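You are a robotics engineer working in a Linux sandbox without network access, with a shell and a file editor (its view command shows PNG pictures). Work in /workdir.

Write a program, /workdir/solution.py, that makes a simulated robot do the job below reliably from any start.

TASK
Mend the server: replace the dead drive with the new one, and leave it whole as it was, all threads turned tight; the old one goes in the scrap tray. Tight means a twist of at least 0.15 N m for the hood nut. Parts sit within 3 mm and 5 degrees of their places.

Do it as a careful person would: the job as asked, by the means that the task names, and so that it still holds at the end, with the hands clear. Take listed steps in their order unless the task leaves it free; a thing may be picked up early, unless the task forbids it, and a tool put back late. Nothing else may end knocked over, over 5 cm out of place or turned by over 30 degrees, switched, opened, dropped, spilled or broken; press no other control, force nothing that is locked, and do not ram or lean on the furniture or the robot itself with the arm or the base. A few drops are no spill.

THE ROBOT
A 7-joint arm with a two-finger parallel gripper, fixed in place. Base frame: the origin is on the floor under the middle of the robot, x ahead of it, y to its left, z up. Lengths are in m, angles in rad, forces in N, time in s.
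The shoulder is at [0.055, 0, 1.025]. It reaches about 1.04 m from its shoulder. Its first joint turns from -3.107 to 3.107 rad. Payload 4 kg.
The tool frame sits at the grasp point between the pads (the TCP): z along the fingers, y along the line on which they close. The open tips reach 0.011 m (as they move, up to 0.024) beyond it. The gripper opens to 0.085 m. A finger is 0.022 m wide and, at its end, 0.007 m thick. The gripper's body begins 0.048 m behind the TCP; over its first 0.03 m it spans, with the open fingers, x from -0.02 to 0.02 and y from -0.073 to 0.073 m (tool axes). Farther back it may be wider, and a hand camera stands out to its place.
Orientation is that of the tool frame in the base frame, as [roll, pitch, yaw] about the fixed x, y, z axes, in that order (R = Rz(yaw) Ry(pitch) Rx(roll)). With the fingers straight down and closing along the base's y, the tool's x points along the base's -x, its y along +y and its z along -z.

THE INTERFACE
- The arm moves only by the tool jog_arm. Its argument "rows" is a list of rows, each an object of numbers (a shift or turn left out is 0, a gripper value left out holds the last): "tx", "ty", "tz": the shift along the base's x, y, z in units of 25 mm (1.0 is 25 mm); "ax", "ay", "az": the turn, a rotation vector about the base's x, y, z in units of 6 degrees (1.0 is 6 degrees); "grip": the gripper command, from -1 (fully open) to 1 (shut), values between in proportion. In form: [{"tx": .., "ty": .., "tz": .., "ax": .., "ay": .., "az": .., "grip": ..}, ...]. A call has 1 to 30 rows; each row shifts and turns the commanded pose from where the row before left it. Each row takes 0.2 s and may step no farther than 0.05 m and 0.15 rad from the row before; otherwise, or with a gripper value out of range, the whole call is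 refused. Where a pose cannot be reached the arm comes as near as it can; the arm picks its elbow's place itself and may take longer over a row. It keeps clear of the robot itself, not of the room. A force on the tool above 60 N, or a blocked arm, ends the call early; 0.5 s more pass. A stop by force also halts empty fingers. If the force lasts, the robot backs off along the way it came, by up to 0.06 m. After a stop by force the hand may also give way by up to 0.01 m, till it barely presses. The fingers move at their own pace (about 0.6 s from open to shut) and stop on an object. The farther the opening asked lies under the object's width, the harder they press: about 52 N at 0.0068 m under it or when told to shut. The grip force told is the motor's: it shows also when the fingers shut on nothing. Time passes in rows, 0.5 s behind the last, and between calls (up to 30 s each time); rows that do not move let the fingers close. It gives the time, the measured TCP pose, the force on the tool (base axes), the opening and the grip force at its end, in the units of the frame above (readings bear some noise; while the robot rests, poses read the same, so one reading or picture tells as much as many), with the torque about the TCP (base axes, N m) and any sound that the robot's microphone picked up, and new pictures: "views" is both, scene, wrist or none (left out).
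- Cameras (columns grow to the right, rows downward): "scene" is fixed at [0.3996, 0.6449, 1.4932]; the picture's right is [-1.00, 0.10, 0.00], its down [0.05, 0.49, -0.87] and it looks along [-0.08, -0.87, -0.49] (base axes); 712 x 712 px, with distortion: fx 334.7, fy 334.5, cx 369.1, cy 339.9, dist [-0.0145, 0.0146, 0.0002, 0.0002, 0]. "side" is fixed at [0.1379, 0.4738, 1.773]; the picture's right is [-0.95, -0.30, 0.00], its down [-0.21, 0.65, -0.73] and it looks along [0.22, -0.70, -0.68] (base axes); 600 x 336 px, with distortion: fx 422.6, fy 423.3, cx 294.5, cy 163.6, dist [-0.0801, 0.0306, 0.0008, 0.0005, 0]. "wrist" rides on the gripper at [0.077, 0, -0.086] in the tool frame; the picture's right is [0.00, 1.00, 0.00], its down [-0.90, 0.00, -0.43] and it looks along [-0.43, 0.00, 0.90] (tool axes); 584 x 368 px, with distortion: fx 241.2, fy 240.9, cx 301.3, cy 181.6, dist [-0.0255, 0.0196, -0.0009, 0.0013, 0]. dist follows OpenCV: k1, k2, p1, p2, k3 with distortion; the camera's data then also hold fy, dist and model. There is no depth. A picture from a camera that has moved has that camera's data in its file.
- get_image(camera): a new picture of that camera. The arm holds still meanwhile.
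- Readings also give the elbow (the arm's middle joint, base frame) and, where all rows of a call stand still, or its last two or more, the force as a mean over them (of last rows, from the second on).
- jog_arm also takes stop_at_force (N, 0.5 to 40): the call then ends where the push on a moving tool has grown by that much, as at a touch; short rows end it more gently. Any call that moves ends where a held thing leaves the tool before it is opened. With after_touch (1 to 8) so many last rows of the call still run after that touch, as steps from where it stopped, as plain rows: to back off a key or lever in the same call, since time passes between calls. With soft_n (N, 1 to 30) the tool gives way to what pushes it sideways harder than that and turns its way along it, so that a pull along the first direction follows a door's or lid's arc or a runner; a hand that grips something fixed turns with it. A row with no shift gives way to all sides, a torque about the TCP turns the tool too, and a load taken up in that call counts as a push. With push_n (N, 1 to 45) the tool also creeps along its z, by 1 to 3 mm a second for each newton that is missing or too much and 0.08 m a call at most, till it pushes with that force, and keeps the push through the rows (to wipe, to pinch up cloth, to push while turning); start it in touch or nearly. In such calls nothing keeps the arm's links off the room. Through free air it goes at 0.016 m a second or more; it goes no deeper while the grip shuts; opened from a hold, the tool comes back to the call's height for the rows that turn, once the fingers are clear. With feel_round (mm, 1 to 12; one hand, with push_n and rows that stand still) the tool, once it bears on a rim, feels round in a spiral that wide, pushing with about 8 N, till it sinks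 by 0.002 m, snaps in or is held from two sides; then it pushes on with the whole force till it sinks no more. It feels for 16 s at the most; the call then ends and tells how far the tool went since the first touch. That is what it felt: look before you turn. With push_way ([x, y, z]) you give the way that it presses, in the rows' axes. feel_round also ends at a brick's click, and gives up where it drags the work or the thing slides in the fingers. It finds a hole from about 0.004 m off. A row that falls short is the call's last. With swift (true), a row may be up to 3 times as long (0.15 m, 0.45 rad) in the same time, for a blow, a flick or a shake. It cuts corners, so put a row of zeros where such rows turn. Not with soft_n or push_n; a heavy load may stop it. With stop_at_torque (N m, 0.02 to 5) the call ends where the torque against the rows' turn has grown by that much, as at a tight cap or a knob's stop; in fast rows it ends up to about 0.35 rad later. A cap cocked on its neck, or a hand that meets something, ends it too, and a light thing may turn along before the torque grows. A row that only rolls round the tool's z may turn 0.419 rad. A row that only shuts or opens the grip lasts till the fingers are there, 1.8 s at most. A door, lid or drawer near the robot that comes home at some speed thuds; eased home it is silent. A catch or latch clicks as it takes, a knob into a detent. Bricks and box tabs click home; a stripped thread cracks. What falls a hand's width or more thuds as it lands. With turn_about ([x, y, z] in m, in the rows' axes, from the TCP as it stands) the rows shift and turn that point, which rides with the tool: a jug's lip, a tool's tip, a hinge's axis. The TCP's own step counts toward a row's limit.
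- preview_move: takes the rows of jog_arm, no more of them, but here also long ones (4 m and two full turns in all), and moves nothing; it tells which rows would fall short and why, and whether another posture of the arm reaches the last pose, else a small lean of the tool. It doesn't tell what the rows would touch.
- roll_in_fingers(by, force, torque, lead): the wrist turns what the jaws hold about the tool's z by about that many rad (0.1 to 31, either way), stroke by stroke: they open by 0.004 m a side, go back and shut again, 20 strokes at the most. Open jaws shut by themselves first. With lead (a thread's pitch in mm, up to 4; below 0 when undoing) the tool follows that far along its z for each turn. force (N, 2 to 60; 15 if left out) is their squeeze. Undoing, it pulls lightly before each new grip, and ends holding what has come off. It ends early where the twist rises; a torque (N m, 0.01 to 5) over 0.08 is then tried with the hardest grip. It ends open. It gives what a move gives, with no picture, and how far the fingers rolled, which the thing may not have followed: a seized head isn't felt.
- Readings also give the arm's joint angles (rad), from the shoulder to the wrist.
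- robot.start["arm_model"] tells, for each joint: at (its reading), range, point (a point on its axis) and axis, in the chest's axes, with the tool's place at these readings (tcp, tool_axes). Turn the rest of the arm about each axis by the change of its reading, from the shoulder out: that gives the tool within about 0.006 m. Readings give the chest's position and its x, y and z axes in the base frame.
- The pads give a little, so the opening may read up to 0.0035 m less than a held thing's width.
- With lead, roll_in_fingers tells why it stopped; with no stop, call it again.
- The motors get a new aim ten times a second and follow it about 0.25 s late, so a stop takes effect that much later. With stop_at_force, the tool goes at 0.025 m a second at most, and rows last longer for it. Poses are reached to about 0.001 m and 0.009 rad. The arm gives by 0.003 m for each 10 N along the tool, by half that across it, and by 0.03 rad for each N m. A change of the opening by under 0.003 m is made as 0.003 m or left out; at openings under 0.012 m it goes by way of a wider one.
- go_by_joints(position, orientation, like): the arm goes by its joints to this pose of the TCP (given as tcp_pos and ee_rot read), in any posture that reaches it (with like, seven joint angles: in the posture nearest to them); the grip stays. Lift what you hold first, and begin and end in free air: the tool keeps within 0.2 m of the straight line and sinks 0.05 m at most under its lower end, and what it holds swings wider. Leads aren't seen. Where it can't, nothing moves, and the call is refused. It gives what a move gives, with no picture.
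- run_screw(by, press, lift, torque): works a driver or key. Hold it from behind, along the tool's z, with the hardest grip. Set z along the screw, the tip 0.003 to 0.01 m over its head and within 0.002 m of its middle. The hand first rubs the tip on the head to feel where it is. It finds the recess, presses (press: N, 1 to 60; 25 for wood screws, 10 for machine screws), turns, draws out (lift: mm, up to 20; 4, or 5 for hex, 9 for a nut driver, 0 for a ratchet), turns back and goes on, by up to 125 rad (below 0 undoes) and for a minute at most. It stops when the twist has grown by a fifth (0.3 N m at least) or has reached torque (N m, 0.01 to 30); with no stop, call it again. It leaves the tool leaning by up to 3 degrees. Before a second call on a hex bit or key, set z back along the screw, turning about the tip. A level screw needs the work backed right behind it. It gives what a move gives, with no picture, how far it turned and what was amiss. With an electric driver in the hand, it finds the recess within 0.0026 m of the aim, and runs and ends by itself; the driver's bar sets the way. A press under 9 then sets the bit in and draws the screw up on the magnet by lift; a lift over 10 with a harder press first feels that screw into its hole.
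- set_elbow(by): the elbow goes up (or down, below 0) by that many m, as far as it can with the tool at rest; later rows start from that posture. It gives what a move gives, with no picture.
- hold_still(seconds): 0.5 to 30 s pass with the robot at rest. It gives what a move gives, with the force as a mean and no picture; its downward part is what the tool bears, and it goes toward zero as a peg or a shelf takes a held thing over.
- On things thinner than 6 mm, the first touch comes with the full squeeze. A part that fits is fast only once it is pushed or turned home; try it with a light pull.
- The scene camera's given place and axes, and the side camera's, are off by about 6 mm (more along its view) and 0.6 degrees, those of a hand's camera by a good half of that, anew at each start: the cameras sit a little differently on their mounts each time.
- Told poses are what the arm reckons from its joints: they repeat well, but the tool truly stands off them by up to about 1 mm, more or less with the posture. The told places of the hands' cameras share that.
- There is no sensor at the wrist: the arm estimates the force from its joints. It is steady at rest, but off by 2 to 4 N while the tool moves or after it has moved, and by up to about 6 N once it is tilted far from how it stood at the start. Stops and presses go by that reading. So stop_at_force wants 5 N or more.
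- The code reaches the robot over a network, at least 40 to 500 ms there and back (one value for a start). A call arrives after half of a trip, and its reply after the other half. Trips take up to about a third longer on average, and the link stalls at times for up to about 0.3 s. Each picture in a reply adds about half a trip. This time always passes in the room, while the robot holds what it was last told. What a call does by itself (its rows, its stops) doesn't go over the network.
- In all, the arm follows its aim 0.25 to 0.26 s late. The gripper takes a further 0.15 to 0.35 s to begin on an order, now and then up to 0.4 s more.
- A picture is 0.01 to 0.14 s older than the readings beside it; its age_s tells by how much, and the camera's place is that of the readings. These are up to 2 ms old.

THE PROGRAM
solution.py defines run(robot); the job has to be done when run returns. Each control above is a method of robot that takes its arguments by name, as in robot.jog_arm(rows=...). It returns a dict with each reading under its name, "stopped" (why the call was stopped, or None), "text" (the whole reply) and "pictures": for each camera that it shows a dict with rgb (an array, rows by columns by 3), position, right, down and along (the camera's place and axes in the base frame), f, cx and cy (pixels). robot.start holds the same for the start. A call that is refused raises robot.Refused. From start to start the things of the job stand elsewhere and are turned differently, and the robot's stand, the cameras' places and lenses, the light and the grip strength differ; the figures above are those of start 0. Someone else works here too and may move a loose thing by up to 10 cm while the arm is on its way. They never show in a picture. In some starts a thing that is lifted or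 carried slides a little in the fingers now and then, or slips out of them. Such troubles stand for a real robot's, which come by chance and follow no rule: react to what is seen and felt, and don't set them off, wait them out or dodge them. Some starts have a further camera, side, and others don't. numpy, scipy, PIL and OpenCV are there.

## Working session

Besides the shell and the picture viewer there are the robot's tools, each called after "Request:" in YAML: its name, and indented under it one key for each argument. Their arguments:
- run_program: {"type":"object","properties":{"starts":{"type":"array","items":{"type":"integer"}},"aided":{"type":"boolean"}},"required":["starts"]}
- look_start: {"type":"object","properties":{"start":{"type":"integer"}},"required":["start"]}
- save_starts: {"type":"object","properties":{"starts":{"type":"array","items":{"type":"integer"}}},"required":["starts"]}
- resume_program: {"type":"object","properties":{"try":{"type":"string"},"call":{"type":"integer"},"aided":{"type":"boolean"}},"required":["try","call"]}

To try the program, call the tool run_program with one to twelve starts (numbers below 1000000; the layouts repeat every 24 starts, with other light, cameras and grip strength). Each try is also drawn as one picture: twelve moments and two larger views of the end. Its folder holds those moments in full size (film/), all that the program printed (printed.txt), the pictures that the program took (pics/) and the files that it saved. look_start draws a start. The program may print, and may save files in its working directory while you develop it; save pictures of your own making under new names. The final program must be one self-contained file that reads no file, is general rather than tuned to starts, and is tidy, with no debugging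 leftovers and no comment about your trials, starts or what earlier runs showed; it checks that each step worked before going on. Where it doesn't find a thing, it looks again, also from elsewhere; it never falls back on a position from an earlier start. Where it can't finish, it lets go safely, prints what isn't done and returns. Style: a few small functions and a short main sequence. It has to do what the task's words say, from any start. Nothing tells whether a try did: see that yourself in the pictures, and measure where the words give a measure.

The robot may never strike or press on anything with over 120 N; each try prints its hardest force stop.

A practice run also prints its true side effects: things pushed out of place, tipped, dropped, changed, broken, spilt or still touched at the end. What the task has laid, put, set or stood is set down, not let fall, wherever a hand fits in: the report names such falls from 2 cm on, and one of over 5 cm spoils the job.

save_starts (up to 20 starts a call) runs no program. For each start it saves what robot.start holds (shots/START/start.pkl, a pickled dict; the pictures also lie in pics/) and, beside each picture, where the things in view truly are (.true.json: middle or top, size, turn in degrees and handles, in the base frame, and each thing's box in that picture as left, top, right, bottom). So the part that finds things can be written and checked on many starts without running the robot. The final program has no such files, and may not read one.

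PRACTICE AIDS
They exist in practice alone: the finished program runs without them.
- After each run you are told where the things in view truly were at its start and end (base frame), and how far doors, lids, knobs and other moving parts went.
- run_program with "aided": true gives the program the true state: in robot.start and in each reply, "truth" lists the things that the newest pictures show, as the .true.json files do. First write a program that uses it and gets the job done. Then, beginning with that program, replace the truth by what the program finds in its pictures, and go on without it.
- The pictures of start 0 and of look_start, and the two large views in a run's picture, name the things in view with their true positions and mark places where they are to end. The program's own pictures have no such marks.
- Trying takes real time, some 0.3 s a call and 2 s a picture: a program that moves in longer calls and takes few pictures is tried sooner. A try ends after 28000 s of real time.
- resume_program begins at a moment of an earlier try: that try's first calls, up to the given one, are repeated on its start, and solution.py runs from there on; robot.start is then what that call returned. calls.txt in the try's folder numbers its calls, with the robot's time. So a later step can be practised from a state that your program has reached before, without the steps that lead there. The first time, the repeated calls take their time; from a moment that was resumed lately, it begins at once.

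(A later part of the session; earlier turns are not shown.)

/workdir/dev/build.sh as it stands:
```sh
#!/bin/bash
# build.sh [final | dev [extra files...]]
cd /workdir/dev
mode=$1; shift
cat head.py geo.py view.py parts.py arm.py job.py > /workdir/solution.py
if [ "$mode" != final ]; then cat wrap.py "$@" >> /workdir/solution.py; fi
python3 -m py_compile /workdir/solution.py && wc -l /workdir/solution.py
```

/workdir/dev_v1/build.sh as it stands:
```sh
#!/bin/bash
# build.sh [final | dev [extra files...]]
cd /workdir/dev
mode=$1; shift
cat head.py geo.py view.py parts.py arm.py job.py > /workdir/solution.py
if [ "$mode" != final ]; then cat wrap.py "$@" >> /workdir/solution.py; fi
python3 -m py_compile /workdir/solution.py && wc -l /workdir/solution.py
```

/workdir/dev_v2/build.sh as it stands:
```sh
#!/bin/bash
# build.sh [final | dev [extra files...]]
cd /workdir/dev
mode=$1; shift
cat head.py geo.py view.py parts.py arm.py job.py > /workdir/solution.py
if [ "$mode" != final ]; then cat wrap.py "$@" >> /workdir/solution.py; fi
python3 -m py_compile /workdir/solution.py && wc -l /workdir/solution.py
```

```bash
cd /workdir && sed -n 400,760p dev/job.py
```

```text
            over = self.arm.held[2, 3] - pose[2, 3]
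        raise Setback(f"the {self.arm.part.name} doesn't go home")

    def let_go(self):
        """Open the fingers and draw them back."""
        if self.arm.part:
            self.places[self.arm.part.name] = self.arm.held
        self.arm.open(self.arm.gap + PLAY)
        self.arm.move(backed(self.arm.aim, 0.05), 0.008)

    def park(self, near):
        """Set the held part down on bare bench near a pose: upright if it can be, else with its top toward the robot."""
        arm, part = self.arm, self.arm.part
        spot = self.free_spot(near, part.shape, part.room)
        outward = level((0, 0, 0), arm.bearing(spot))[:3, 0]
        stances = [resting(part.shape, quarter * np.pi / 2 * arm.load[1, :3]) for quarter in (0, 1, -1, 2)]
        poses = [spot @ frame(turn=(0, 0, turn)) @ stance for turn in ROUND for stance in stances]

        def cost(pose):
            cramped = max(part.room - self.map.room(apply(pose, lattice(part.shape, (5, 5, 2)))).min(), 0)
            return (5 * tilt_of(pose) + pose[:3, 2] @ outward + 20 * cramped
                    + self.awkwardness(arm.placing(pose), arm.width + PLAY, part))

        try:
            pose = self.try_best(poses, cost, lambda pose: self.go(arm.placing(shifted(pose, z=0.03))))
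        finally:
            self.map.mark(spot, part.shape)
        self.check_load()
        if self.lower(pose, 0.02) > 0.008:
            raise Setback(f"the place for the {part.name} is taken")
        self.let_go()

    def free_hand(self):
        """Put down what the hand holds, on a bare spot or else on what is under it, and lift the hand clear."""
        for _ in range(3):
            with suppress(Setback):
                if self.arm.part:
                    self.lift(HEADROOM)
                    self.park(self.arm.held)
        if self.arm.part or self.arm.pinching:
            self.arm.touch(0.3, pace=0.004)
            self.let_go()
        self.lift(HEADROOM)


# ---------------------------------------------------------------- the job

NUT_GRIP, HANDLE_GRIP, DRIVE_GRIP = 0.0255, HOOD_HEIGHT + 0.0255, 0.093  # the TCP's height over the part's foot


def lies_in(tray, drive):
    """Whether a drive lies wholly within the tray, below its rim."""
    return depth_in(TRAY_SHAPE, tray, apply(drive, DRIVE_BLOCK)).min() > -0.006


class Job(Handler):
    """The steps of the job. Each begins by looking how things stand, so it can be taken again after a setback."""

    def __init__(self, robot):
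        super().__init__(robot)
        self.home = self.bay = None
        self.drift, self.retakes = np.zeros(2), 0

    # ---- the server as a whole

    def within_reach(self, server):
        places = [(x, 0, HOOD_TOP + 0.06) for x in STUDS] + [(x, 0, HEADROOM + 0.095) for x in BAYS]
        return all(self.arm.reaches(server @ hand(place)) for place in places)

    def carry_server(self, target):
        """Take the shut server by the ends of its handle, just off the bench, to another place.

        The hand leans far, since the arm can't lift that weight with its wrist stretched out over it.
        The server swings as it hangs, so it lands a little off; the next carry allows for that drift.
        """
        arm = self.arm
        self.take(SERVER, self.server, hand((0, -0.01, HOOD_TOP + 0.0245), np.pi / 2, 0.9), HANDLE_LENGTH)
        way = shifted(target, *-self.drift) @ np.linalg.inv(level((*arm.held[:2, 3], self.bench), yaw_of(arm.held)))
        try:
            arm.move(shifted(arm.aim, z=0.015), 0.002)
            arm.glide(way @ arm.aim, 0.002, 25)
        finally:
            if arm.part:
                arm.move(shifted(arm.aim, z=-0.018), 0.001)
                self.let_go()
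        self.server = target
        self.find_server()
        self.drift += self.server[:2, 3] - target[:2, 3]

    def bring_server_near(self):
        self.find_server()
        if self.within_reach(self.server):
            return
        self.home = self.server if self.home is None else self.home
        self.map_bench()
        self.map.mark(self.server, SERVER_SHAPE, bare=True, margin=0.016)
        spots = self.map.spots(self.server, SERVER_SHAPE, SERVER.room)
        target = next((spot for spot in spots if self.within_reach(spot @ frame((0, 0.012, 0)))), None)
        if target is None:
            raise Setback("there is no room for the server within reach")
        self.carry_server(target)
        if not self.within_reach(self.server):
            raise Setback("the server is still out of reach")

    def put_server_back(self):
        self.find_server()
        for _ in range(3):
            if self.home is None or apart(self.server, self.home) < 0.0025:
                return
            self.carry_server(self.home)
        if apart(self.server, self.home) > 0.01:
            raise Setback("the server isn't back in its place")

    # ---- the nuts

    def over_stud(self, stud):
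        """Line the fingers up over a stud. Gives the grip of a nut that is home there."""
        if not self.arm.part:
            self.arm.open(2 * NUT_RADIUS + PLAY)
        grip = hand((stud, 0, HOOD_TOP + NUT_GRIP), np.pi / 2)
        self.server = self.line_up(SERVER, self.server, grip, 0.035)
        return self.server @ grip

    def nut_height(self, stud):
        """How high a nut stands over the hood on this stud; None if there is none."""
        view, seat = self.arm.look(), self.server @ frame((stud, 0, HOOD_TOP))
        beside = np.vstack([edge((-0.01, y, 0), (0.01, y, 0)) for y in (-0.027, 0.017)])
        on_nut, on_hood = (np.median(view.read(view.grey, apply(seat, points[:, :3])))
                           for points in (circle(0.008, NUT_HEIGHT / 2), beside))
        if on_nut > 0.53 * on_hood:
            return None
        nut, _ = best(fit_edges([view], nut_edges, shifted(seat, z=z), (0.001, 0.0003, 0.003, 0, 0, 0), (4, 3, 2))
                      for z in (0, 0.003, 0.006, 0.009))
        return nut[2, 3] - seat[2, 3]

    def turn_nut(self, place, **roll):
        """Roll the nut between the fingers, which are first set straight at this place over its stud."""
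        self.arm.move(hand(place, yaw_of(self.arm.aim)))
        stopped = self.arm.do("roll_in_fingers", **roll)
        if "on nothing" in stopped:
            self.arm.open(2 * NUT_RADIUS + PLAY)
            raise Setback("the nut has left its stud")
        return stopped

    def unscrew(self, grip, way_up):
        """Turn the nut between the fingers off its stud, and lift it away."""
        place = grip[:3, 3]
        for _ in range(7):
            if "come off" in self.turn_nut(place, by=-12.0, lead=-NUT_PITCH, force=25):
                self.arm.grasp(NUT, self.arm.tool @ np.linalg.inv(hand((0, 0, NUT_GRIP))) @ way_up, 2 * NUT_RADIUS)
                return self.lift(HEADROOM, 8)
            place = (*place[:2], self.arm.tool[2, 3])
        raise Setback("the nut doesn't come off")

    def park_nut(self, side):
        """Put the held nut before a corner of the server, and leave room for the hood."""
        self.map.mark(self.free_spot(self.server, HOOD_SHAPE, HOOD.room), HOOD_SHAPE)
        self.park(self.server @ frame((2 * side, -0.12, 0)))

    def take_nut_off(self, stud):
        self.map_bench()
        self.find_server()
        grip = self.over_stud(stud)
        if self.nut_height(stud) is not None:
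            self.arm.glide(grip, 0.003, 8)
            self.unscrew(grip, np.eye(4))
        elif (nut := self.nut_on_hood()) is not None:
            self.fetch(NUT, nut)
        else:
            return
        self.park_nut(stud)

    def put_nut_on(self, stud):
        self.map_bench()
        self.find_server()
        grip = start = self.over_stud(stud)
        if self.nut_height(stud) is None:
            self.fetch(NUT, self.find_nut())
            self.lift(0.02)
            grip = self.over_stud(stud)
            self.seat(level(apply(self.server, (stud, 0, HOOD_TOP + 0.005)), yaw_of(grip @ self.arm.load)), 0.03, 0.0025)
            self.arm.part, start = None, self.arm.tool
        else:
            self.arm.glide(grip, 0.003, 8)
        for torque in [0.25] * 6 + [0.18] * 2:
            if "torque asked" in self.turn_nut(start[:3, 3], by=12.0, lead=NUT_PITCH, force=15, torque=torque):
                break
            start = grip
        else:
            self.unscrew(grip, NUT_FLIPPED)
            raise Setback("the nut doesn't get tight, as if it were upside down")
        self.over_stud(stud)
        height = self.nut_height(stud)
        if height is None or height > 0.0035:
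            raise Setback("the nut isn't down on the hood")

    # ---- the hood

    def stands_at(self, pose, height):
        return tilt_of(pose) < 0.03 and abs(pose[2, 3] - self.bench - height) < 0.005

    def take_hood_off(self):
        self.map_bench()
        hood = self.find_hood()
        if not self.stands_at(hood, 0):
            self.fetch(HOOD, hood)
            self.lift(HEADROOM, 12)
            self.park(self.server)

    def put_hood_on(self):
        if self.stands_at(self.find_hood(), CASE_HEIGHT):
            return
        self.take_hood_off()
        self.find_case()
        self.server = self.line_up(CASE, self.server, self.handier((0, 0, CASE_HEIGHT + HANDLE_GRIP), self.server), 0.04)
        hood = self.find_hood()
        self.take(HOOD, hood, self.handier((0, 0, HANDLE_GRIP), hood, self.server), HANDLE_WIDTH)
        self.lift(0.02)
        self.seat(shifted(self.server, z=CASE_HEIGHT), HEADROOM - CASE_HEIGHT, 0.002)
        self.let_go()
        if not self.stands_at(self.find_hood(), CASE_HEIGHT):
            raise Setback("the hood isn't on the case")

    # ---- the drives

    def over_bay(self, bay):
        """Line the open fingers up over a bay. Gives the pose of a drive that is home there, and its grip."""
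        grip = self.handier((0, 0, DRIVE_GRIP), self.server)
        self.server = self.line_up(CASE, self.server, shifted(grip, x=bay, z=BAY_FLOOR), 0.06)
        return self.server @ frame((bay, 0, BAY_FLOOR)), grip

    def dead_bay(self):
        """The bay in which a drive's shoulders are red."""
        self.find_case()
        view = self.arm.look()
        shoulders = np.array(list(product((-0.003, 0, 0.003), (-0.031, -0.027, 0.027, 0.031), [BAY_FLOOR + DRIVE_BODY])))
        shares = [view.read(is_red(view), apply(self.server, shoulders + (x, 0, 0))).sum() / len(shoulders) for x in BAYS]
        if max(shares) < 0.3:
            raise Setback("no dead drive is to be seen")
        return BAYS[np.argmax(shares)]

    def unplug(self):
        """Pull the held drive off its plug. With its elbow lower the arm pulls harder."""
        start = self.arm.aim
        for _ in range(3):
            self.arm.move(shifted(start, z=0.03), 0.001)
            if self.arm.tool[2, 3] > start[2, 3] + 0.015:
                return
            self.arm.move(start)
            self.arm.do("set_elbow", by=-0.08)
        self.let_go()
        raise Setback("the drive doesn't come off its plug")

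    def lay_in(self, tray):
        """Lay the held drive flat: set its foot down at a slant, then let it swing down between the pads."""
        arm = self.arm
        quarter = min(range(4), key=lambda each: abs(wrap(yaw_of(tray) + each * np.pi / 2 - arm.bearing(tray))))
        foot = tray @ level((0, 0, TRAY_FLOOR + DRIVE_THICKNESS / 2), quarter * np.pi / 2) @ frame((0.055, 0, 0))

        def tool(slant, lean):
            return foot @ hand((-DRIVE_GRIP * np.sin(slant), 0, DRIVE_GRIP * np.cos(slant)), 0, lean)

        view = self.look_from(shifted(tool(0.9, 0.9), z=HEADROOM))
        floor = view.read(is_orange(view), apply(tray, 0.85 * lattice(TRAY_SHAPE, (9, 9, 1))))
        if floor.sum() < 0.75 * len(floor):
            raise Setback("the tray is no longer where it was seen")
        self.go(shifted(tool(0.9, 0.9), z=0.02))
        if not arm.touch(0.035):
            raise Setback("the tray's floor was not felt")
        for slant in np.linspace(1.0, 1.4, 5):
            if arm.move(tool(slant, 0.9 - 0.7 * (slant - 0.9)), 0.002, stop_at_force=20):
                break
        self.let_go()

    def scrap_dead_drive(self):
        """A drive that has slipped is taken up and laid down again, unless it lies in the tray where no grip fits."""
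        self.map_bench()
        tray = self.find_tray()
        if self.bay is None:
            bay = self.dead_bay()
            drive, grip = self.over_bay(bay)
            self.arm.glide(drive @ grip, 0.003, 8)
            self.arm.grasp(DEAD_DRIVE, drive, DRIVE_WIDTH)
            self.bay = bay
        else:
            drive = self.find_drive(DEAD_DRIVE)
            self.retakes += 1
            if self.retakes > 3 and lies_in(tray, drive):
                return
            self.fetch(DEAD_DRIVE, drive)
        self.unplug()
        self.lift(HEADROOM)
        self.lay_in(tray)
        if not lies_in(tray, self.find_drive(DEAD_DRIVE)):
            raise Setback("the dead drive isn't in the tray")

    def fit_new_drive(self):
        self.map_bench()
        self.find_case()
        home, grip = self.over_bay(self.bay)
        drive = self.find_drive(NEW_DRIVE)
        if apart(drive, home) > 0.008 or tilt_of(drive) > 0.3:
            self.fetch(NEW_DRIVE, drive)
            self.lift(0.04)
            self.seat(home, HEADROOM - BAY_FLOOR, 0.006)
            drive = self.arm.held
            self.let_go()
        self.press_home(home @ shifted(grip, z=DRIVE_HEIGHT + tip_reach(0) - DRIVE_GRIP), drive[2, 3] - home[2, 3])

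    def press_home(self, tool, over):
        """Press on the tab of a drive that stands `over` its place with the shut finger tips, till its plug snaps."""
        arm, start = self.arm, shifted(tool, z=over + 0.02)
        self.go(start)
        arm.open(0)
        arm.touch(over + 0.028)
        while "snap" not in arm.sounds and arm.aim[2, 3] > tool[2, 3] - 0.04 and arm.reading["ft_force"][2] < 50:
            arm.move(shifted(arm.aim, z=-0.003))
        arm.move(start)
        if "snap" not in arm.sounds:
            raise Setback("the new drive didn't snap in")


def attempt(job, step, tries=6):
    """Take a step, again after a setback. Gives the last setback if it can't be done."""
    for _ in range(tries):
        try:
            return step()
        except Setback as setback:
            last = setback
        with suppress(Setback):
            job.free_hand()
    return last


def run(robot):
    job = Job(robot)
    steps = [("find the server", job.survey),
             ("feel the bench", job.feel_bench),
             ("check the hand's camera", job.calibrate),
             ("find the scrap tray and the new drive", job.find_supplies),
             ("bring the server within reach", job.bring_server_near),
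             ("take the first nut off", lambda: job.take_nut_off(STUDS[0])),
             ("take the second nut off", lambda: job.take_nut_off(STUDS[1])),
             ("take the hood off", job.take_hood_off),
             ("put the dead drive in the scrap tray", job.scrap_dead_drive),
             ("plug the new drive in", job.fit_new_drive),
             ("put the hood on", job.put_hood_on),
             ("screw the first nut tight", lambda: job.put_nut_on(STUDS[0])),
             ("screw the second nut tight", lambda: job.put_nut_on(STUDS[1])),
             ("put the server back in its place", job.put_server_back)]
    for count, (name, step) in enumerate(steps):
        setback = attempt(job, step)
        if setback:
            print(f"Could not {name}: {setback}. Not done: {', '.join(name for name, _ in steps[count:])}.")
            return
    print("The server is mended.")
```

```bash
cd /workdir && cat dev/wrap.py dev/x_hood.py dev/x_inj.py dev/l.sh dev/at.sh dev/tl.sh dev/p.py dev/ed.py
```

```text
# ======== development wrapper (not part of the final program)
import pickle, traceback, os, time as _time
_LOG = None
_STATE = dict(depth=0, n=0, truth={}, quiet=0)


def _fmt(x):
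    if isinstance(x, np.ndarray) and x.shape == (4, 4):
        return f"<{x[0,3]:.4f},{x[1,3]:.4f},{x[2,3]:.4f} y{np.degrees(yaw_of(x)):.1f} t{min(tilt_of(x), np.pi - tilt_of(x)):.3f}>"
    if isinstance(x, np.ndarray):
        return str(np.round(x, 4).tolist()) if x.size < 8 else f"[{x.shape}]"
    if isinstance(x, (float, np.floating)):
        return f"{x:.4f}"
    if isinstance(x, (tuple, list)):
        return x.name if hasattr(x, "name") else "(" + ",".join(map(_fmt, x[:3])) + ")"
    if isinstance(x, (str, int, bool, np.bool_)) or x is None:
        return str(x)
    return "_"


def _say(*a):
    if _LOG:
        print("  " * _STATE["depth"] + " ".join(map(str, a)), file=_LOG, flush=True)


SLIPS = {}  # (part name, number of its carry) -> path length after which it is let fall
_CARRY = dict(counts={}, key=None, gone=0.0, arm=None)
_grasp = Arm.grasp


def _counting_grasp(self, part, *a):
    _grasp(self, part, *a)
    _CARRY["counts"][part.name] = _CARRY["counts"].get(part.name, 0) + 1
    _CARRY.update(key=(part.name, _CARRY["counts"][part.name]), gone=0.0, arm=self)


Arm.grasp = _counting_grasp


def _inject(robot, name, k):
    arm = _CARRY["arm"]
    if name != "jog_arm" or not arm or not arm.part or _CARRY["key"] not in SLIPS or "tx" not in k["rows"][0]:
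        return None
    for i, row in enumerate(k["rows"]):
        _CARRY["gone"] += 0.025 * np.linalg.norm([row["tx"], row["ty"], row["tz"]])
        if _CARRY["gone"] > SLIPS[_CARRY["key"]]:
            print(f"INJECT {_CARRY['key']} at {SLIPS.pop(_CARRY['key']):.3f}")
            rows = [dict(each) for each in k["rows"][:i + 3]]
            rows[i]["grip"] = max(-1, 1 - 2 * (arm.width + 0.007) / OPEN)
            robot.jog_arm(**{**k, "rows": rows})
            r = dict(robot.jog_arm(rows=[{"grip": 1.0}]))
            r["stopped"] = "the held thing left the tool"
            r["text"] += "\nthe held thing left the tool"
            return r


class _Proxy:
    def __init__(self, robot, replay=None, upto=0):
        self._robot, self.record = robot, []
        self.replay, self.upto, self.dir = None, upto, replay
        self.Refused = robot.Refused if robot else RuntimeError
        if replay:
            self.replay = pickle.load(open(f"{replay}/rec.pkl", "rb"))
            self.start = self._unpack(self.replay[0][2])
        else:
            self.start = robot.start
        self.record.append(("start", {}, self._pack(self.start)))
        self._truth(self.start)

    def _pack(self, r):
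        r = dict(r)
        r["pictures"] = {k: {**p, "rgb": cv2.imencode(".png", p["rgb"], [cv2.IMWRITE_PNG_COMPRESSION, 1])[1]} for k, p in (r.get("pictures") or {}).items()}
        return r

    def _unpack(self, r):
        r = dict(r)
        r["pictures"] = {k: {**p, "rgb": cv2.imdecode(p["rgb"], 1)} for k, p in r["pictures"].items()}
        return r

    def _truth(self, r):
        out = []
        nuts = 0
        for t in r.get("truth") or []:
            if "centre" in t:
                key = t["name"]
                if "server drive" in key:
                    continue
                if "nut" in key:
                    nuts += 1; key += str(nuts)
                v = (tuple(t["centre"]), t["yaw"], t["tilt"])
                if _STATE["truth"].get(key) != v:
                    _STATE["truth"][key] = v
                    out.append(f"{key} {list(t['centre'])} y{t['yaw']} t{t['tilt']}")
        if out:
            _say("   TRUTH", "; ".join(out))

    def __getattr__(self, name):
        def call(**k):
            n = len(self.record)
            if self.replay and n <= self.upto:
                if n >= len(self.replay) or self.replay[n][0] != name:
                    raise SystemError(f"replay differs at {n}: {name}")
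                r = self._unpack(self.replay[n][2])
            else:
                if self._robot is None:
                    raise SystemExit("end of replay")
                r = _inject(self._robot, name, k) or getattr(self._robot, name)(**k)
            self.record.append((name, k, self._pack(r)))
            _STATE["n"] = n
            opts = " ".join(f"{a}={b}" for a, b in k.items() if a != "rows")
            if "rows" in k:
                rows = k["rows"]
                opts = (f"grip={rows[0]['grip']:.2f} " if "grip" in rows[0] else f"x{len(rows)} ") + opts
            if "tcp_pos" in r:
                skip = ("chest", "elbow", "joint", "mean force", "stops so", "t:", "tcp_pos", "ee_rot", "ft_force", "wrist_torque", "finger_gap", "grip_force")
                rest = " | ".join(l for l in r["text"].split("\n") if l.strip() and not l.startswith(skip))
                _say(f"#{n} t{r['t']:.0f} {name} {opts} p{list(r['tcp_pos'])} F{list(r['ft_force'])} M{list(r['wrist_torque'])} gap {r['finger_gap']} gf {r['grip_force']} q7 {r['joint angles'][6]}", rest[:330])
            else:
                if name != "preview_move" or "every row" not in r["text"]:
                    _say(f"#{n} {name} {opts}", r["text"][:200] if name == "preview_move" else "")
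            self._truth(r)
            return r
        return call


def _trace(owner, name):
    f = getattr(owner, name)

    def g(self, *a, **k):
        _say(">", name, *map(_fmt, a))
        _STATE["depth"] += 1
        try:
            r = f(self, *a, **k)
        except Setback as e:
            if not getattr(e, "said", 0):
                _say("!", name, e)
                print(f"#{_STATE['n']} {name}: {e}")
            e.said = 1
            raise
        finally:
            _STATE["depth"] -= 1
        if r is not None and _fmt(r) != "_":
            _say("<", name, _fmt(r))
        return r
    setattr(owner, name, g)


_SKIP = {"awkwardness", "looks_from", "search", "note", "colour", "look_again", "go", "look_from", "overview", "overviews", "above", "handier", "upright", "within_reach", "bay_pose", "bay_grip", "bearings", "amid_bench", "stands_at", "find_part", "turn_nut", "locate"}
for _c in [c for c in list(globals().values()) if isinstance(c, type) and c.__name__ in ("Job", "Lookout", "Handler")]:
    for _n, _f in list(vars(_c).items()):
        if callable(_f) and not _n.startswith("_") and _n not in _SKIP and not isinstance(_f, staticmethod):
            _trace(_c, _n)

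_fit, _best = fit_edges, best


def fit_edges(*a, **k):
    r = _fit(*a, **k)
    import sys
    if sys._getframe(1).f_code.co_name in ("look_again", "calibrate", "fit_drive"):
        _say("   fit", _fmt(r), _fmt(np.concatenate([a[0][0].mount[:3, 3], turn_of(a[0][0].mount)])) if len(a[0]) > 1 else "")
    return r


def best(fits):
    r = _best(fits)
    import sys
    if not sys._getframe(1).f_code.co_name.startswith(("spot_", "match_")):
        _say("   best", _fmt(r))
    return r


_match = match_masks


def match_masks(*a, **k):
    r = _match(*a, **k)
    _say("   masks", _fmt(r))
    return r


_run = run


def run(robot):
    global _LOG
    _LOG = open(globals().get("LOGFILE", "log.txt"), "w")
    proxy = _Proxy(robot, *globals().get("REPLAY", ()))
    try:
        globals().get("MAIN", _run)(proxy)
    except Exception:
        traceback.print_exc(file=_LOG)
        print(traceback.format_exc()[-600:])
    finally:
        if robot is not None:
            pickle.dump(proxy.record, open("rec.pkl", "wb"))
        _LOG.flush()


def MAIN(robot):
    job = Job(robot)
    k = int(abs(robot.start["tcp_pos"][0]) * 1e4 + abs(robot.start["tcp_pos"][1]) * 1e4)
    SLIPS[("hood", 1)] = np.random.default_rng(k).uniform(0.055, 0.17)
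    for step in (job.survey, job.feel_bench, job.calibrate, job.find_supplies, job.bring_server_near,
                 lambda: job.take_nut_off(STUDS[0]), lambda: job.take_nut_off(STUDS[1]), job.take_hood_off):
        if attempt(job, step, 4):
            return print("failure")
    print(_STATE["truth"].get("server hood"))


def MAIN(robot):
    rng = np.random.default_rng(int(abs(robot.start["tcp_pos"][0]) * 1e4) + SEED)
    SLIPS[("nut", int(rng.integers(1, 5)))] = rng.uniform(0.04, 0.25)
    if rng.random() < 0.5:
        SLIPS[("dead drive", 1)] = rng.uniform(0.04, 0.33)
    else:
        SLIPS[("new drive", 1)] = rng.uniform(0.04, 0.33)
    if rng.random() < 0.4:
        SLIPS[("hood", int(rng.integers(1, 3)))] = rng.uniform(0.06, 0.25)
    _run(robot)


SEED = 1
#!/bin/bash
# l.sh run_start from_pattern [lines] [cols]
f=/workdir/runs/${1/_/_start}/log.txt
awk -v p="$2" 'index($0,p){on=1} on' $f | sed -E 's/^ +//; s/ M\[[^]]*\]//; s/ q7 [-0-9.]+//; s/stop_at_force/saf/; s/the commanded pose (is now the measured one|now lies.*got)//; s/: the force on the tool changed by as much as was asked//; s/, /,/g' | head -${3:-40} | cut -c1-${4:-200}
#!/bin/bash
# at.sh run_start from to [cols]  : log lines between two call numbers
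awk -v a="$2" -v b="$3" '{ if (match($0,/^ *#[0-9]+/)) { n=substr($0,RSTART,RLENGTH); gsub(/[ #]/,"",n); n+=0 } if (n>=a && n<=b) print }' /workdir/runs/${1/_/_start}/log.txt | sed -E 's/^ +//; s/ M\[[^]]*\]//; s/ q7 [-0-9.]+//; s/stop_at_force/saf/; s/the commanded pose (is now the measured one|now lies.*got)//; s/: the force on the tool changed by as much as was asked//; s/, /,/g; s/jog_arm //; s/ camera=wrist//' | cut -c1-${4:-200}
#!/bin/bash
# tl.sh run_start lines [cols]
tail -${2:-20} /workdir/runs/${1/_/_start}/log.txt | sed -E 's/^ +//; s/ M\[[^]]*\]//; s/ q7 [-0-9.]+//; s/stop_at_force/saf/; s/the commanded pose (is now the measured one|now lies.*got)//; s/: the force on the tool changed by as much as was asked//; s/, /,/g' | cut -c1-${3:-200}
import sys,cv2,numpy as np,pickle,glob
# p.py cols scale run:call[:cam][@crop] | file
cols,sc=int(sys.argv[1]),float(sys.argv[2]); T=[]; R={}
for f in sys.argv[3:]:
    crop=None; lab=f
    if '@' in f: f,c=f.split('@'); crop=list(map(int,c.split(',')))
    if ':' in f:
        a=f.split(':'); run=a[0] if '/' in a[0] else 'runs/'+a[0].replace('_','_start')
        if run not in R: R[run]=pickle.load(open(run+'/rec.pkl','rb'))
        a[1]=next(i for i in range(int(a[1]),len(R[run])) if R[run][i][2]['pictures']); lab=f'{a[0]}:{a[1]}'
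        im=cv2.imdecode(R[run][int(a[1])][2]['pictures'][a[2] if len(a)>2 else 'wrist']['rgb'],1)[:,:,::-1].copy()
    else: im=cv2.imread(f)
    if crop: im=im[crop[1]:crop[3],crop[0]:crop[2]]
    im=cv2.resize(im,None,fx=sc,fy=sc,interpolation=cv2.INTER_CUBIC if sc>=1 else cv2.INTER_AREA)
    cv2.putText(im,lab.split('@')[0][-28:],(4,14),0,0.45,(0,255,255),1); T.append(im)
h=max(t.shape[0] for t in T); w=max(t.shape[1] for t in T)
T=[np.pad(t,((0,h-t.shape[0]),(0,w-t.shape[1]),(0,0))) for t in T]
while len(T)%cols: T.append(T[0]*0)
cv2.imwrite('/workdir/pics/a.jpg',np.vstack([np.hstack(T[i:i+cols]) for i in range(0,len(T),cols)]),[1,90])
def sub(f, a, b, n=1):
    f='/workdir/dev/'+f+'.py'; s=open(f).read()
    assert s.count(a)>=1, (f,a)
    assert n==0 or s.count(a)==1, ('many',f,a)
    open(f,'w').write(s.replace(a,b))
def between(f, a, b, new):
    f='/workdir/dev/'+f+'.py'; s=open(f).read()
    i=s.index(a); j=s.index(b,i+1) if b else len(s)
    open(f,'w').write(s[:i]+new+s[j:])
```

```bash
cd /workdir && dev/build.sh final && python3 dev/lint.py; cat dev/util.py
```

```text
1605 /workdir/solution.py
undefined set()
unused set()
attr? set()
long [421, 934, 1243, 1261, 1430, 1464, 1485, 1486] 1606
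import pickle,sys
exec(open('/workdir/dev/geo.py').read()); exec(open('/workdir/dev/view.py').read())
def toolof(e):
    T=np.eye(4); T[:3,:3]=Rotation.from_euler('xyz',e['ee_rot']).as_matrix(); T[:3,3]=e['tcp_pos']; return T
def load(s):
    D=pickle.load(open(f'/workdir/data/a_{s}.pkl','rb'))
    V={e['tag']:View(e['pic'],tool=toolof(e),gap=e['gap']) for e in D['log']}
    T={}
    for e in D['log'][::-1]:
        for t in e['truth']:
            if 'centre' in t: T[t['name']]=level(t['centre'][:2]+[t['foot_top_z'][0]],np.radians(t['yaw']))
    return D,V,T
def draw(v,model=None,pose=None,sc=2,mask=True,crop=None):
    im=cv2.resize(v.rgb[:,:,::-1].astype(np.uint8),None,fx=sc,fy=sc,interpolation=cv2.INTER_CUBIC)
    if mask:
        c,_=cv2.findContours(cv2.resize(1-v.clear,None,fx=sc,fy=sc,interpolation=cv2.INTER_NEAREST),0,1); cv2.drawContours(im,c,-1,(0,255,255),1)
    if model is not None:
        P=v.project(apply(pose,model[:,:3]))
        for p in (P+0.5)*sc-0.5: cv2.circle(im,tuple(np.round(p*16).astype(int)),14,(255,0,255),-1,cv2.LINE_AA,4)
    if crop: im=im[crop[1]*sc:crop[3]*sc,crop[0]*sc:crop[2]*sc]
    return im
def grid(T,cols,out='/workdir/pics/a.jpg'):
    h=max(t.shape[0] for t in T); w=max(t.shape[1] for t in T)
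    T=[np.pad(t,((0,h-t.shape[0]),(0,w-t.shape[1]),(0,0))) for t in T]
    while len(T)%cols: T.append(T[0]*0)
    cv2.imwrite(out,np.vstack([np.hstack(T[i:i+cols]) for i in range(0,len(T),cols)]),[1,92])
np.set_printoptions(suppress=True,linewidth=170)
import json,glob
def camtool():
    e=pickle.load(open('/workdir/data/a_4.pkl','rb'))['log']
    M=[np.linalg.inv(toolof(x))@View(x['pic']).told for x in e]
    return np.mean(M,0)
CT=camtool()
def fromfile(f,gap=0.085,mount=np.eye(4)):
    j=json.load(open(f.replace('.png','.json'))); j['rgb']=cv2.imread(f)[:,:,::-1]
    v=View(j); return View(j,mount,v.told@np.linalg.inv(CT),gap)
def rect(v,pose,xs,ys,res=0.00025,axes=(0,1),w=0.0):
    X,Y=np.meshgrid(np.arange(xs[0],xs[1],res),np.arange(ys[1],ys[0],-res))
    P=np.full(X.shape+(3,),w); P[...,axes[0]]=X; P[...,axes[1]]=Y
    im=v.sample(v.rgb,v.project(apply(pose,P)),cv2.INTER_CUBIC)
    im=np.clip(255*(np.clip(im,0,255)/255)**0.7,0,255)[:,:,::-1].astype(np.uint8).copy()
    for x in np.arange(np.ceil(xs[0]*100),xs[1]*100):
        u=int(round((x/100-xs[0])/res)); im[::4,min(u,im.shape[1]-1)]=(0,255,255); cv2.putText(im,str(int(x*10)),(u+1,10),0,0.35,(0,255,255))
    for y in np.arange(np.ceil(ys[0]*100),ys[1]*100):
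        u=int(round((ys[1]-y/100)/res)); im[min(u,im.shape[0]-1),::4]=(0,255,255); cv2.putText(im,str(int(y*10)),(0,u-1),0,0.35,(0,255,255))
    return im
exec(open('/workdir/dev/parts.py').read())
import re
_R={}
def rec(run):
    if run not in _R: _R[run]=pickle.load(open(f"/workdir/runs/{run.replace('_','_start')}/rec.pkl",'rb'))
    return _R[run]
def mount_of(run):
    m=[l for l in open(f"/workdir/runs/{run.replace('_','_start')}/log.txt") if ' fit (' in l and l.rstrip().endswith(']')]
    if not m: return np.eye(4)
    v=eval(m[-1][m[-1].rindex('['):]); return frame(v[:3],v[3:])
def recview(run,n,held=(),mount=None):
    R=rec(run); p=dict(R[n][2]['pictures']['wrist']); p['rgb']=cv2.imdecode(p['rgb'],1)
    e=next(x[2] for x in R[n::-1] if 'tcp_pos' in x[2])
    return View(p,mount_of(run) if mount is None else mount,toolof(e),e['finger_gap'],held)
def truth(run,n,name):
    return [t for t in rec(run)[n][2]['truth'] if t['name']==name and 'centre' in t]
def tint_of(run):
    R=rec(run); n=[i for i,x in enumerate(R) if x[0]=='get_image'][2]; v=recview(run,n)
    t=next(t for x in R for t in x[2].get('truth',[]) if t['name']=='server case' and 'centre' in t)
    return tint_round(v,frame((*t['centre'][:2],0.74)),(0.15,0.2,0.25,0.3))
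def shots(runs,free=True,skip=14):
    for run in runs:
        R=rec(run); M=mount_of(run); k=0; state={}
        for n,(name,_,r) in enumerate(R):
            if 'tcp_pos' in r: e=r
            if name!='get_image': continue
            k+=1
            if k<=skip or (free and e['grip_force']>10): continue
            yield run,n,recview(run,n,mount=M),[t for t in r['truth'] if 'centre' in t]
        _R.pop(run)
def runs_of(*ids): return [d.split('/')[-1].replace('_start','_') for i in ids for d in sorted(glob.glob(f'/workdir/runs/{i}_start*')) if glob.glob(d+'/rec.pkl')]
```

Request:
run_program:
  starts: [71,72]

```text
start 71: the program ran to its end; ended at 1737 s after 668 calls; force stops 0; side effects: none; picture: runs/028_start71/film.png
truly, at the start (base frame, m): server case middle [0.475, -0.555, 0.811], turned -137.0 degrees; server hood middle [0.475, -0.555, 0.856], turned -137.0 degrees; new drive middle [0.318, -0.601, 0.801], turned -135.0 degrees; hood nut middle [0.521, -0.511, 0.878], turned -137.0 degrees; hood nut middle [0.428, -0.599, 0.878], turned -137.0 degrees; scrap tray top [0.643, -0.29, 0.744], turned -135.0 degrees
truly, at the end (base frame, m): server case middle [0.475, -0.556, 0.811], turned -136.0 degrees; server hood middle [0.476, -0.555, 0.856], turned -137.0 degrees; new drive middle [0.467, -0.564, 0.81], turned -136.0 degrees; hood nut middle [0.521, -0.511, 0.878], turned -173.0 degrees; hood nut middle [0.43, -0.601, 0.878], turned -142.0 degrees; dead drive middle [0.637, -0.283, 0.751], turned 134.0 degrees; scrap tray top [0.643, -0.29, 0.744], turned -135.0 degrees; spare drive tray middle [0.318, -0.601, 0.752], turned -135.0 degrees; server leaflet middle [0.687, -0.667, 0.873], turned -149.0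 degrees; scrap tray middle [0.643, -0.29, 0.757], turned -135.0 degrees
The server is mended.

start 72: the program ran to its end; ended at 1661 s after 532 calls; force stops 0; side effects: none; picture: runs/028_start72/film.png
truly, at the start (base frame, m): server case middle [0.441, -0.472, 0.811], turned -144.0 degrees; server hood middle [0.441, -0.472, 0.856], turned -144.0 degrees; new drive middle [0.247, -0.601, 0.801], turned -135.0 degrees; hood nut middle [0.493, -0.435, 0.878], turned -144.0 degrees; hood nut middle [0.389, -0.51, 0.878], turned -144.0 degrees; scrap tray top [0.573, -0.29, 0.744], turned -135.0 degrees
truly, at the end (base frame, m): server case middle [0.441, -0.472, 0.811], turned -144.0 degrees; server hood middle [0.44, -0.472, 0.856], turned -145.0 degrees; new drive middle [0.431, -0.479, 0.81], turned -144.0 degrees; hood nut middle [0.493, -0.435, 0.878], turned -158.0 degrees; hood nut middle [0.389, -0.51, 0.878], turned -102.0 degrees; dead drive middle [0.566, -0.282, 0.751], turned -48.0 degrees; scrap tray top [0.573, -0.29, 0.744], turned -135.0 degrees; scrap tray middle [0.573, -0.29, 0.757], turned -135.0 degrees; spare drive tray middle [0.248, -0.601, 0.752], turned -135.0 degrees; server leaflet middle [0.556, -0.704, 0.873], turned -120.0 degrees
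The server is mended.
```

```bash
cd /workdir && mkdir -p dev_v5 && cp dev/{head,geo,view,parts,arm,job}.py dev_v5/ && cat runs/027_start24/printed.txt | cut -c1-200 | head -20; grep -n "TRUTH.*hood \[" runs/027_start24/log.txt | sed -E 's/.*(server hood [^;]*).*/\1/' | uniq | head -30; dev/at.sh 027_24 345 396 210 | grep -v "best (" | tail -70
```

```text
INJECT ('hood', 1) at 0.128
#195 try_best: the hood slipped out of the fingers
#255 find: the hood is not to be seen
#362 find: the hood is not to be seen
#394 try_best: the hood slipped out of the fingers
#447 find: the hood is not to be seen
numpy/_core/fromnumeric.py:3860: RuntimeWarning: Mean of empty slice.
  return _methods._mean(a, axis=axis, dtype=dtype,
numpy/_core/_methods.py:136: RuntimeWarning: invalid value encountered in divide
  ret = um.true_divide(
#586 try_best: the hand has no way there
#651 find: the hood is not to be seen
#820 find: the hood is not to be seen
failure
server hood [0.441, -0.473, 0.856] y-144.0 t0
server hood [0.441, -0.472, 0.856] y-144.0 t0
server hood [0.441, -0.473, 0.856] y-144.0 t0
server hood [0.441, -0.473, 0.932] y-144.0 t0
server hood [0.335, -0.267, 0.774] y-159.0 t157
server hood [0.335, -0.267, 0.893] y-159.0 t157
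server hood [0.335, -0.267, 0.937] y-159.0 t157
server hood [0.335, -0.267, 0.936] y-159.0 t157
server hood [0.465, -0.225, 0.973] y-107.0 t126
server hood [0.629, -0.063, 0.961] y-40.0 t89
server hood [0.631, -0.058, 0.96] y-39.0 t88
server hood [0.63, -0.059, 0.822] y-39.0 t88
server hood [0.63, -0.059, 0.823] y-39.0 t88
server hood [0.631, -0.058, 0.813] y-39.0 t88
server hood [0.631, -0.059, 0.791] y-39.0 t88
server hood [0.63, -0.059, 0.79] y-39.0 t90
server hood [0.63, -0.058, 0.907] y-39.0 t90
server hood [0.63, -0.058, 0.95] y-39.0 t90
server hood [0.601, -0.244, 0.953] y-81.0 t79
server hood [0.497, -0.427, 0.963] y-19.0 t96
server hood [0.497, -0.427, 0.963] y-16.0 t97
server hood [0.497, -0.427, 0.963] y-15.0 t97
server hood [0.497, -0.427, 0.963] y-14.0 t97
server hood [0.551, -0.495, 0.807] y49.0 t129
#346 t1046 x1  p[0.4307,-0.4404,0.9576] F[-2.0,-0.1,-0.5] gap 0.0853 gf 0.1 
#347 get_image 
#349 t1049 x2  p[0.4033,-0.4445,0.9578] F[-2.1,-0.2,-1.8] gap 0.0853 gf 0.0 
#350 get_image 
#352 t1052 x7  p[0.4672,-0.2791,0.9577] F[-2.5,0.8,-1.2] gap 0.0853 gf 0.1 
#353 get_image 
#355 t1056 x7  p[0.5548,-0.4249,0.9578] F[-2.3,0.7,-1.8] gap 0.0853 gf 0.0 
#356 get_image 
#358 t1060 x9  p[0.3574,-0.5678,0.9578] F[-2.1,-0.2,-1.0] gap 0.0853 gf 0.0 
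#359 get_image 
#361 t1063 x7  p[0.2441,-0.4412,0.9575] F[-1.2,-0.4,-1.2] gap 0.0853 gf 0.0 
#362 get_image 
! find the hood is not to be seen
> find_by_colour hood _ [0.0,0.0,0.0245] _ 0.5500
> find hood _ 0.1000 0.5500 _
#364 t1070 x23  p[0.6091,-0.0314,0.958] F[-2.2,0.1,-2.2] gap 0.0853 gf 0.0 
#365 get_image 
#367 t1072 x2  p[0.5752,-0.0309,0.9577] F[-1.3,0.9,-1.2] gap 0.0853 gf 0.1 
#368 get_image 
#370 t1075 x4  p[0.5797,0.0393,0.9571] F[-2.0,0.0,-1.9] gap 0.0853 gf 0.1 
#371 get_image 
#373 t1078 x4  p[0.5008,-0.0263,0.9305] F[-2.5,0.3,-1.3] gap 0.0853 gf 0.1 
#374 get_image 
#376 t1080 x4  p[0.5718,-0.1008,0.957] F[-1.9,0.4,-1.7] gap 0.0853 gf 0.1 
#377 get_image 
masks (<0.6535,-0.0306,0.7915 y-38.8 t1.503>,0.7402)
< find <0.6517,-0.0333,0.7900 y-38.7 t1.562>
< find_by_colour <0.6517,-0.0333,0.7900 y-38.7 t1.562>
< find_hood <0.6517,-0.0333,0.7900 y-38.7 t1.562>
> take hood <0.6517,-0.0333,0.7900 y-38.7 t1.562> <0.0000,0.0158,0.0746 y90.0 t0.598> 0.0440
#378 t1085 grip=-0.41  p[0.5716,-0.1005,0.9575] F[-2.0,0.5,-1.7] gap 0.0605 gf 0.0 
> line_up hood <0.6517,-0.0333,0.7900 y-38.7 t1.562> <0.0000,0.0158,0.0746 y90.0 t0.598> 0.0350
#380 t1090 x22  p[0.5868,-0.1143,0.9279] F[-0.1,0.5,-3.0] gap 0.0605 gf 0.0 
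#381 t1095 x21 saf=12 p[0.5872,-0.1139,0.8271] F[-0.2,0.8,-2.1] gap 0.0605 gf 0.1 
#382 get_image 
fit (<0.6500,-0.0334,0.7900 y-38.6 t1.562>,0.5400) 
#383 t1097 x1  p[0.5855,-0.1141,0.8273] F[-0.2,0.8,-2.2] gap 0.0605 gf 0.0 
#384 get_image 
fit (<0.6505,-0.0338,0.7900 y-38.8 t1.562>,0.5000) 
#385 t1099 x1  p[0.5856,-0.1141,0.8273] F[-0.3,0.9,-2.2] gap 0.0605 gf 0.0 
< line_up <0.6505,-0.0338,0.7900 y-38.8 t1.562>
#386 t1102 x12 saf=8 p[0.6032,-0.0914,0.8065] F[-0.5,0.3,-3.0] gap 0.0605 gf 0.1 
#387 t1104 grip=1.00  p[0.6033,-0.0918,0.8066] F[-0.5,0.4,-2.9] gap 0.0439 gf 40.7 
#388 t1105 hold_still seconds=0.5 p[0.6033,-0.0918,0.8066] F[-0.5,0.3,-3.0] gap 0.0439 gf 40.1 
> lift 0.1600
#389 t1112 x30 saf=15 p[0.6035,-0.0917,0.9236] F[0.2,1.1,-4.0] gap 0.0439 gf 40.6 
TRUTH server hood [0.63,-0.058,0.907] y-39.0 t90
#390 t1115 x11 saf=15 p[0.6035,-0.0912,0.9663] F[-0.8,1.9,-3.1] gap 0.0439 gf 40.7 
TRUTH server hood [0.63,-0.058,0.95] y-39.0 t90
> park <0.6517,-0.0333,0.7900 y-38.7 t1.562>
> free_spot <0.6517,-0.0333,0.7900 y-38.7 t1.562> [(16,3)] 0.0300
< free_spot <0.0800,-0.6350,0.7403 y-38.7 t0.000>
#392 t1123 x30  p[0.5658,-0.2628,0.9749] F[-0.4,1.3,-4.0] gap 0.0439 gf 40.8 
TRUTH server hood [0.601,-0.244,0.953] y-81.0 t79
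#393 t1128 x30  p[0.449,-0.4487,0.998] F[-4.3,-0.5,13.2] gap 0.0 gf 32.4 stopped in row 18: the held thing left the tool; 
TRUTH server case [0.441,-0.473,0.811] y-144.0 t0; server hood [0.497,-0.427,0.963] y-19.0 t96
#394 t1130 hold_still seconds=1.5 p[0.4488,-0.4487,0.9977] F[-4.8,-0.7,12.9] gap 0.0 gf 32.8 
TRUTH server case [0.441,-0.472,0.811] y-144.0 t0; server hood [0.497,-0.427,0.963] y-16.0 t97
! try_best the hood slipped out of the fingers
> free_hand
> lift 0.1600
#395 t1131 x1 saf=15 p[0.4487,-0.4487,0.9975] F[-4.8,-0.7,12.7] gap 0.0 gf 33.1 
TRUTH server hood [0.497,-0.427,0.963] y-15.0 t97
> take_hood_off
> map_bench
TRUTH server hood [0.497,-0.427,0.963] y-14.0 t97
```

```bash
cd /workdir && grep -v "^ *$" runs/027_start33/printed.txt | grep -v nix | cut -c1-200 | head -20; dev/at.sh 027_33 225 1000 190 | grep -E "^(>|<|!) (take|park|free_spot|find_hood|fetch|lower)|^!|slipped|masks|TRUTH.*hood|preview|fit \(" | sed -E 's/TRUTH.*(server hood [^;]*).*/T \1/' | uniq | cut -c1-150 | head -90
```

```text
INJECT ('hood', 1) at 0.134
#191 try_best: the hood slipped out of the fingers
#254 find: the hood is not to be seen
#357 find: the hood is not to be seen
#375 line_up: the arm can't get to a place
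#377 line_up: the arm can't get to a place
#379 line_up: the arm can't get to a place
#454 find: the hood is not to be seen
#545 find: the hood is not to be seen
#565 line_up: the hood is no longer where it was seen
#629 find: the hood is not to be seen
#656 lift: the hood slipped out of the fingers
#710 find: the hood is not to be seen
#730 line_up: the hood is no longer where it was seen
failure
! find the hood is not to be seen
masks (<0.1506,-0.6739,0.8861 y73.7 t1.021>,0.5981)
masks (<0.3850,-0.2917,0.8070 y146.2 t0.033>,0.9486)
< find_hood <0.3865,-0.2896,0.8034 y146.2 t0.064>
> fetch hood <0.3865,-0.2896,0.8034 y146.2 t0.064>
> take hood <0.3865,-0.2896,0.8034 y146.2 t0.064> <0.0790,-0.0143,-0.0014 y-90.0 t0.898> 0.0020
fit (<0.3861,-0.2881,0.8034 y146.6 t0.064>,0.7681) 
fit (<0.3864,-0.2880,0.8034 y146.7 t0.064>,0.6232) 
T server hood [0.384,-0.291,0.889] y147.0 t179
T server hood [0.384,-0.291,0.936] y147.0 t179
> park <0.3865,-0.2896,0.8034 y146.2 t0.064>
> free_spot <0.3865,-0.2896,0.8034 y146.2 t0.064> [(16,3)] 0.0300
< free_spot <0.2450,-0.3400,0.7403 y146.2 t0.000>
T server hood [0.404,-0.272,0.978] y-174.0 t150
T server hood [0.31,-0.259,0.992] y-61.0 t106
T server hood [0.246,-0.34,0.957] y-5.0 t96
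T server hood [0.245,-0.342,0.956] y-4.0 t95
T server hood [0.245,-0.342,0.819] y-4.0 t96
> lower <0.2428,-0.3734,0.7903 y-3.7 t1.571> 0.0200
T server hood [0.246,-0.342,0.81] y-4.0 t92
T server hood [0.246,-0.342,0.79] y-4.0 t92
< lower -0.0004
T server hood [0.245,-0.345,0.79] y-4.0 t90
> find_hood
! find the hood is not to be seen
masks (<0.2437,-0.3796,0.7916 y176.1 t1.531>,0.7621)
< find_hood <0.2429,-0.3787,0.7913 y-4.0 t1.540>
> take hood <0.2429,-0.3787,0.7913 y-4.0 t1.540> <-0.0000,-0.0158,0.0746 y-90.0 t0.598> 0.0440
#374 preview_move x30  would fall short: row 18,19,21,23,27,28,29,30 (row 18: joint 4 at its end (1 is at the shoulder); short by 0.004 m and 0.035 ra
#375 preview_move x30  would fall short: row 25,26,27,28,29,30 (row 25: joint 4 at its end (1 is at the shoulder); short by 0.007 m and 0.017 rad; no 
! line_up the arm can't get to a place
> take hood <0.2429,-0.3787,0.7913 y-4.0 t1.540> <-0.0000,-0.0173,0.0738 y-90.0 t0.748> 0.0440
#376 preview_move x28  would fall short: row 26,27 (row 26: joint 4 at its end (1 is at the shoulder); short by 0.035 m and 0.0 rad; no clear posture 
#377 preview_move x30  would fall short: row 28,29,30 (row 28: joint 4 at its end (1 is at the shoulder); short by 0.046 m and 0.0 rad; no clear postu
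! line_up the arm can't get to a place
> take hood <0.2429,-0.3787,0.7913 y-4.0 t1.540> <-0.0000,-0.0183,0.0726 y-90.0 t0.898> 0.0440
#378 preview_move x25  would fall short: row 24 (row 24: joint 4 at its end (1 is at the shoulder); short by 0.018 m and 0.0 rad; no clear posture rea
#379 preview_move x30  would fall short: row 29,30 (row 29: joint 4 at its end (1 is at the shoulder); short by 0.018 m and 0.0 rad; no clear posture 
! line_up the arm can't get to a place
> take hood <0.2429,-0.3787,0.7913 y-4.0 t1.540> <0.0790,-0.0143,-0.0014 y-90.0 t0.898> 0.0020
fit (<0.2435,-0.3794,0.7913 y-3.3 t1.540>,0.8261) 
T server hood [0.246,-0.345,0.79] y-4.0 t90
T server hood [0.246,-0.346,0.907] y-3.0 t90
T server hood [0.246,-0.346,0.95] y-3.0 t90
> park <0.2429,-0.3787,0.7913 y-4.0 t1.540>
> free_spot <0.2429,-0.3787,0.7913 y-4.0 t1.540> [(16,3)] 0.0300
< free_spot <0.0500,-0.3000,0.7403 y-4.0 t0.000>
T server hood [0.248,-0.296,0.977] y-43.0 t103
T server hood [0.28,-0.295,0.929] y-150.0 t156
T server hood [0.13,-0.345,0.906] y101.0 t105
T server hood [0.049,-0.299,0.951] y56.0 t88
T server hood [0.049,-0.299,0.818] y56.0 t88
> lower <0.0777,-0.3187,0.7903 y55.9 t1.571> 0.0200
T server hood [0.052,-0.301,0.823] y56.0 t77
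T server hood [0.052,-0.302,0.796] y56.0 t77
< lower -0.0075
T server hood [-0.024,-0.25,0.774] y56.0 t179
T server hood [-0.011,-0.26,0.774] y57.0 t157
> find_hood
! find the hood is not to be seen
#464 preview_move x8  would fall short: row 4,5,6,7,8 (row 4: joint 4 at its end (1 is at the shoulder); short by 0.009 m and 0.0 rad; no clear postur
#465 preview_move x30  would fall short: row 27,28,29,30 (row 27: joint 4 at its end (1 is at the shoulder); short by 0.007 m and 0.0 rad; no clear po
masks (<-0.0163,-0.2493,0.7880 y57.9 t0.807>,0.7023)
< find_hood <0.0013,-0.2658,0.8001 y57.6 t0.387>
> take hood <0.0013,-0.2658,0.8001 y57.6 t0.387> <-0.0790,-0.0143,-0.0014 y90.0 t0.898> 0.0020
fit (<0.0016,-0.2654,0.8001 y56.8 t0.387>,0.8667) 
T server hood [-0.01,-0.258,0.774] y57.0 t157
T server hood [-0.009,-0.258,0.888] y57.0 t159
T server hood [-0.009,-0.259,0.934] y57.0 t159
> park <0.0013,-0.2658,0.8001 y57.6 t0.387>
> free_spot <0.0013,-0.2658,0.8001 y57.6 t0.387> [(16,3)] 0.0300
< free_spot <-0.1250,-0.4150,0.7403 y57.6 t0.000>
#480 preview_move x30  would fall short: row 23,24,25,26,27 (row 23: joint 6 at its end (1 is at the shoulder); short by 0.004 m and 0.035 rad; anothe
#481 preview_move x30  would fall short: row 24,25,26,27 (row 24: joint 6 at its end (1 is at the shoulder); short by 0.01 m and 0.07 rad; another pos
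T server hood [-0.097,-0.384,0.955] y33.0 t105
T server hood [-0.124,-0.416,0.957] y28.0 t91
T server hood [-0.125,-0.416,0.819] y28.0 t93
> lower <-0.1096,-0.4447,0.7904 y27.4 t1.571> 0.0200
T server hood [-0.125,-0.417,0.811] y28.0 t93
T server hood [-0.124,-0.417,0.791] y28.0 t92
< lower -0.0010
T server hood [-0.123,-0.419,0.79] y28.0 t90
> find_hood
! find the hood is not to be seen
masks (<-0.1059,-0.4523,0.7949 y-152.3 t1.460>,0.7056)
< find_hood <-0.1058,-0.4514,0.7937 y27.6 t1.479>
> take hood <-0.1058,-0.4514,0.7937 y27.6 t1.479> <-0.0000,-0.0173,0.0738 y-90.0 t0.748> 0.0440
fit (<-0.1041,-0.4520,0.7937 y27.3 t1.479>,0.1600) 
! line_up the hood is no longer where it was seen
> take_hood_off
```

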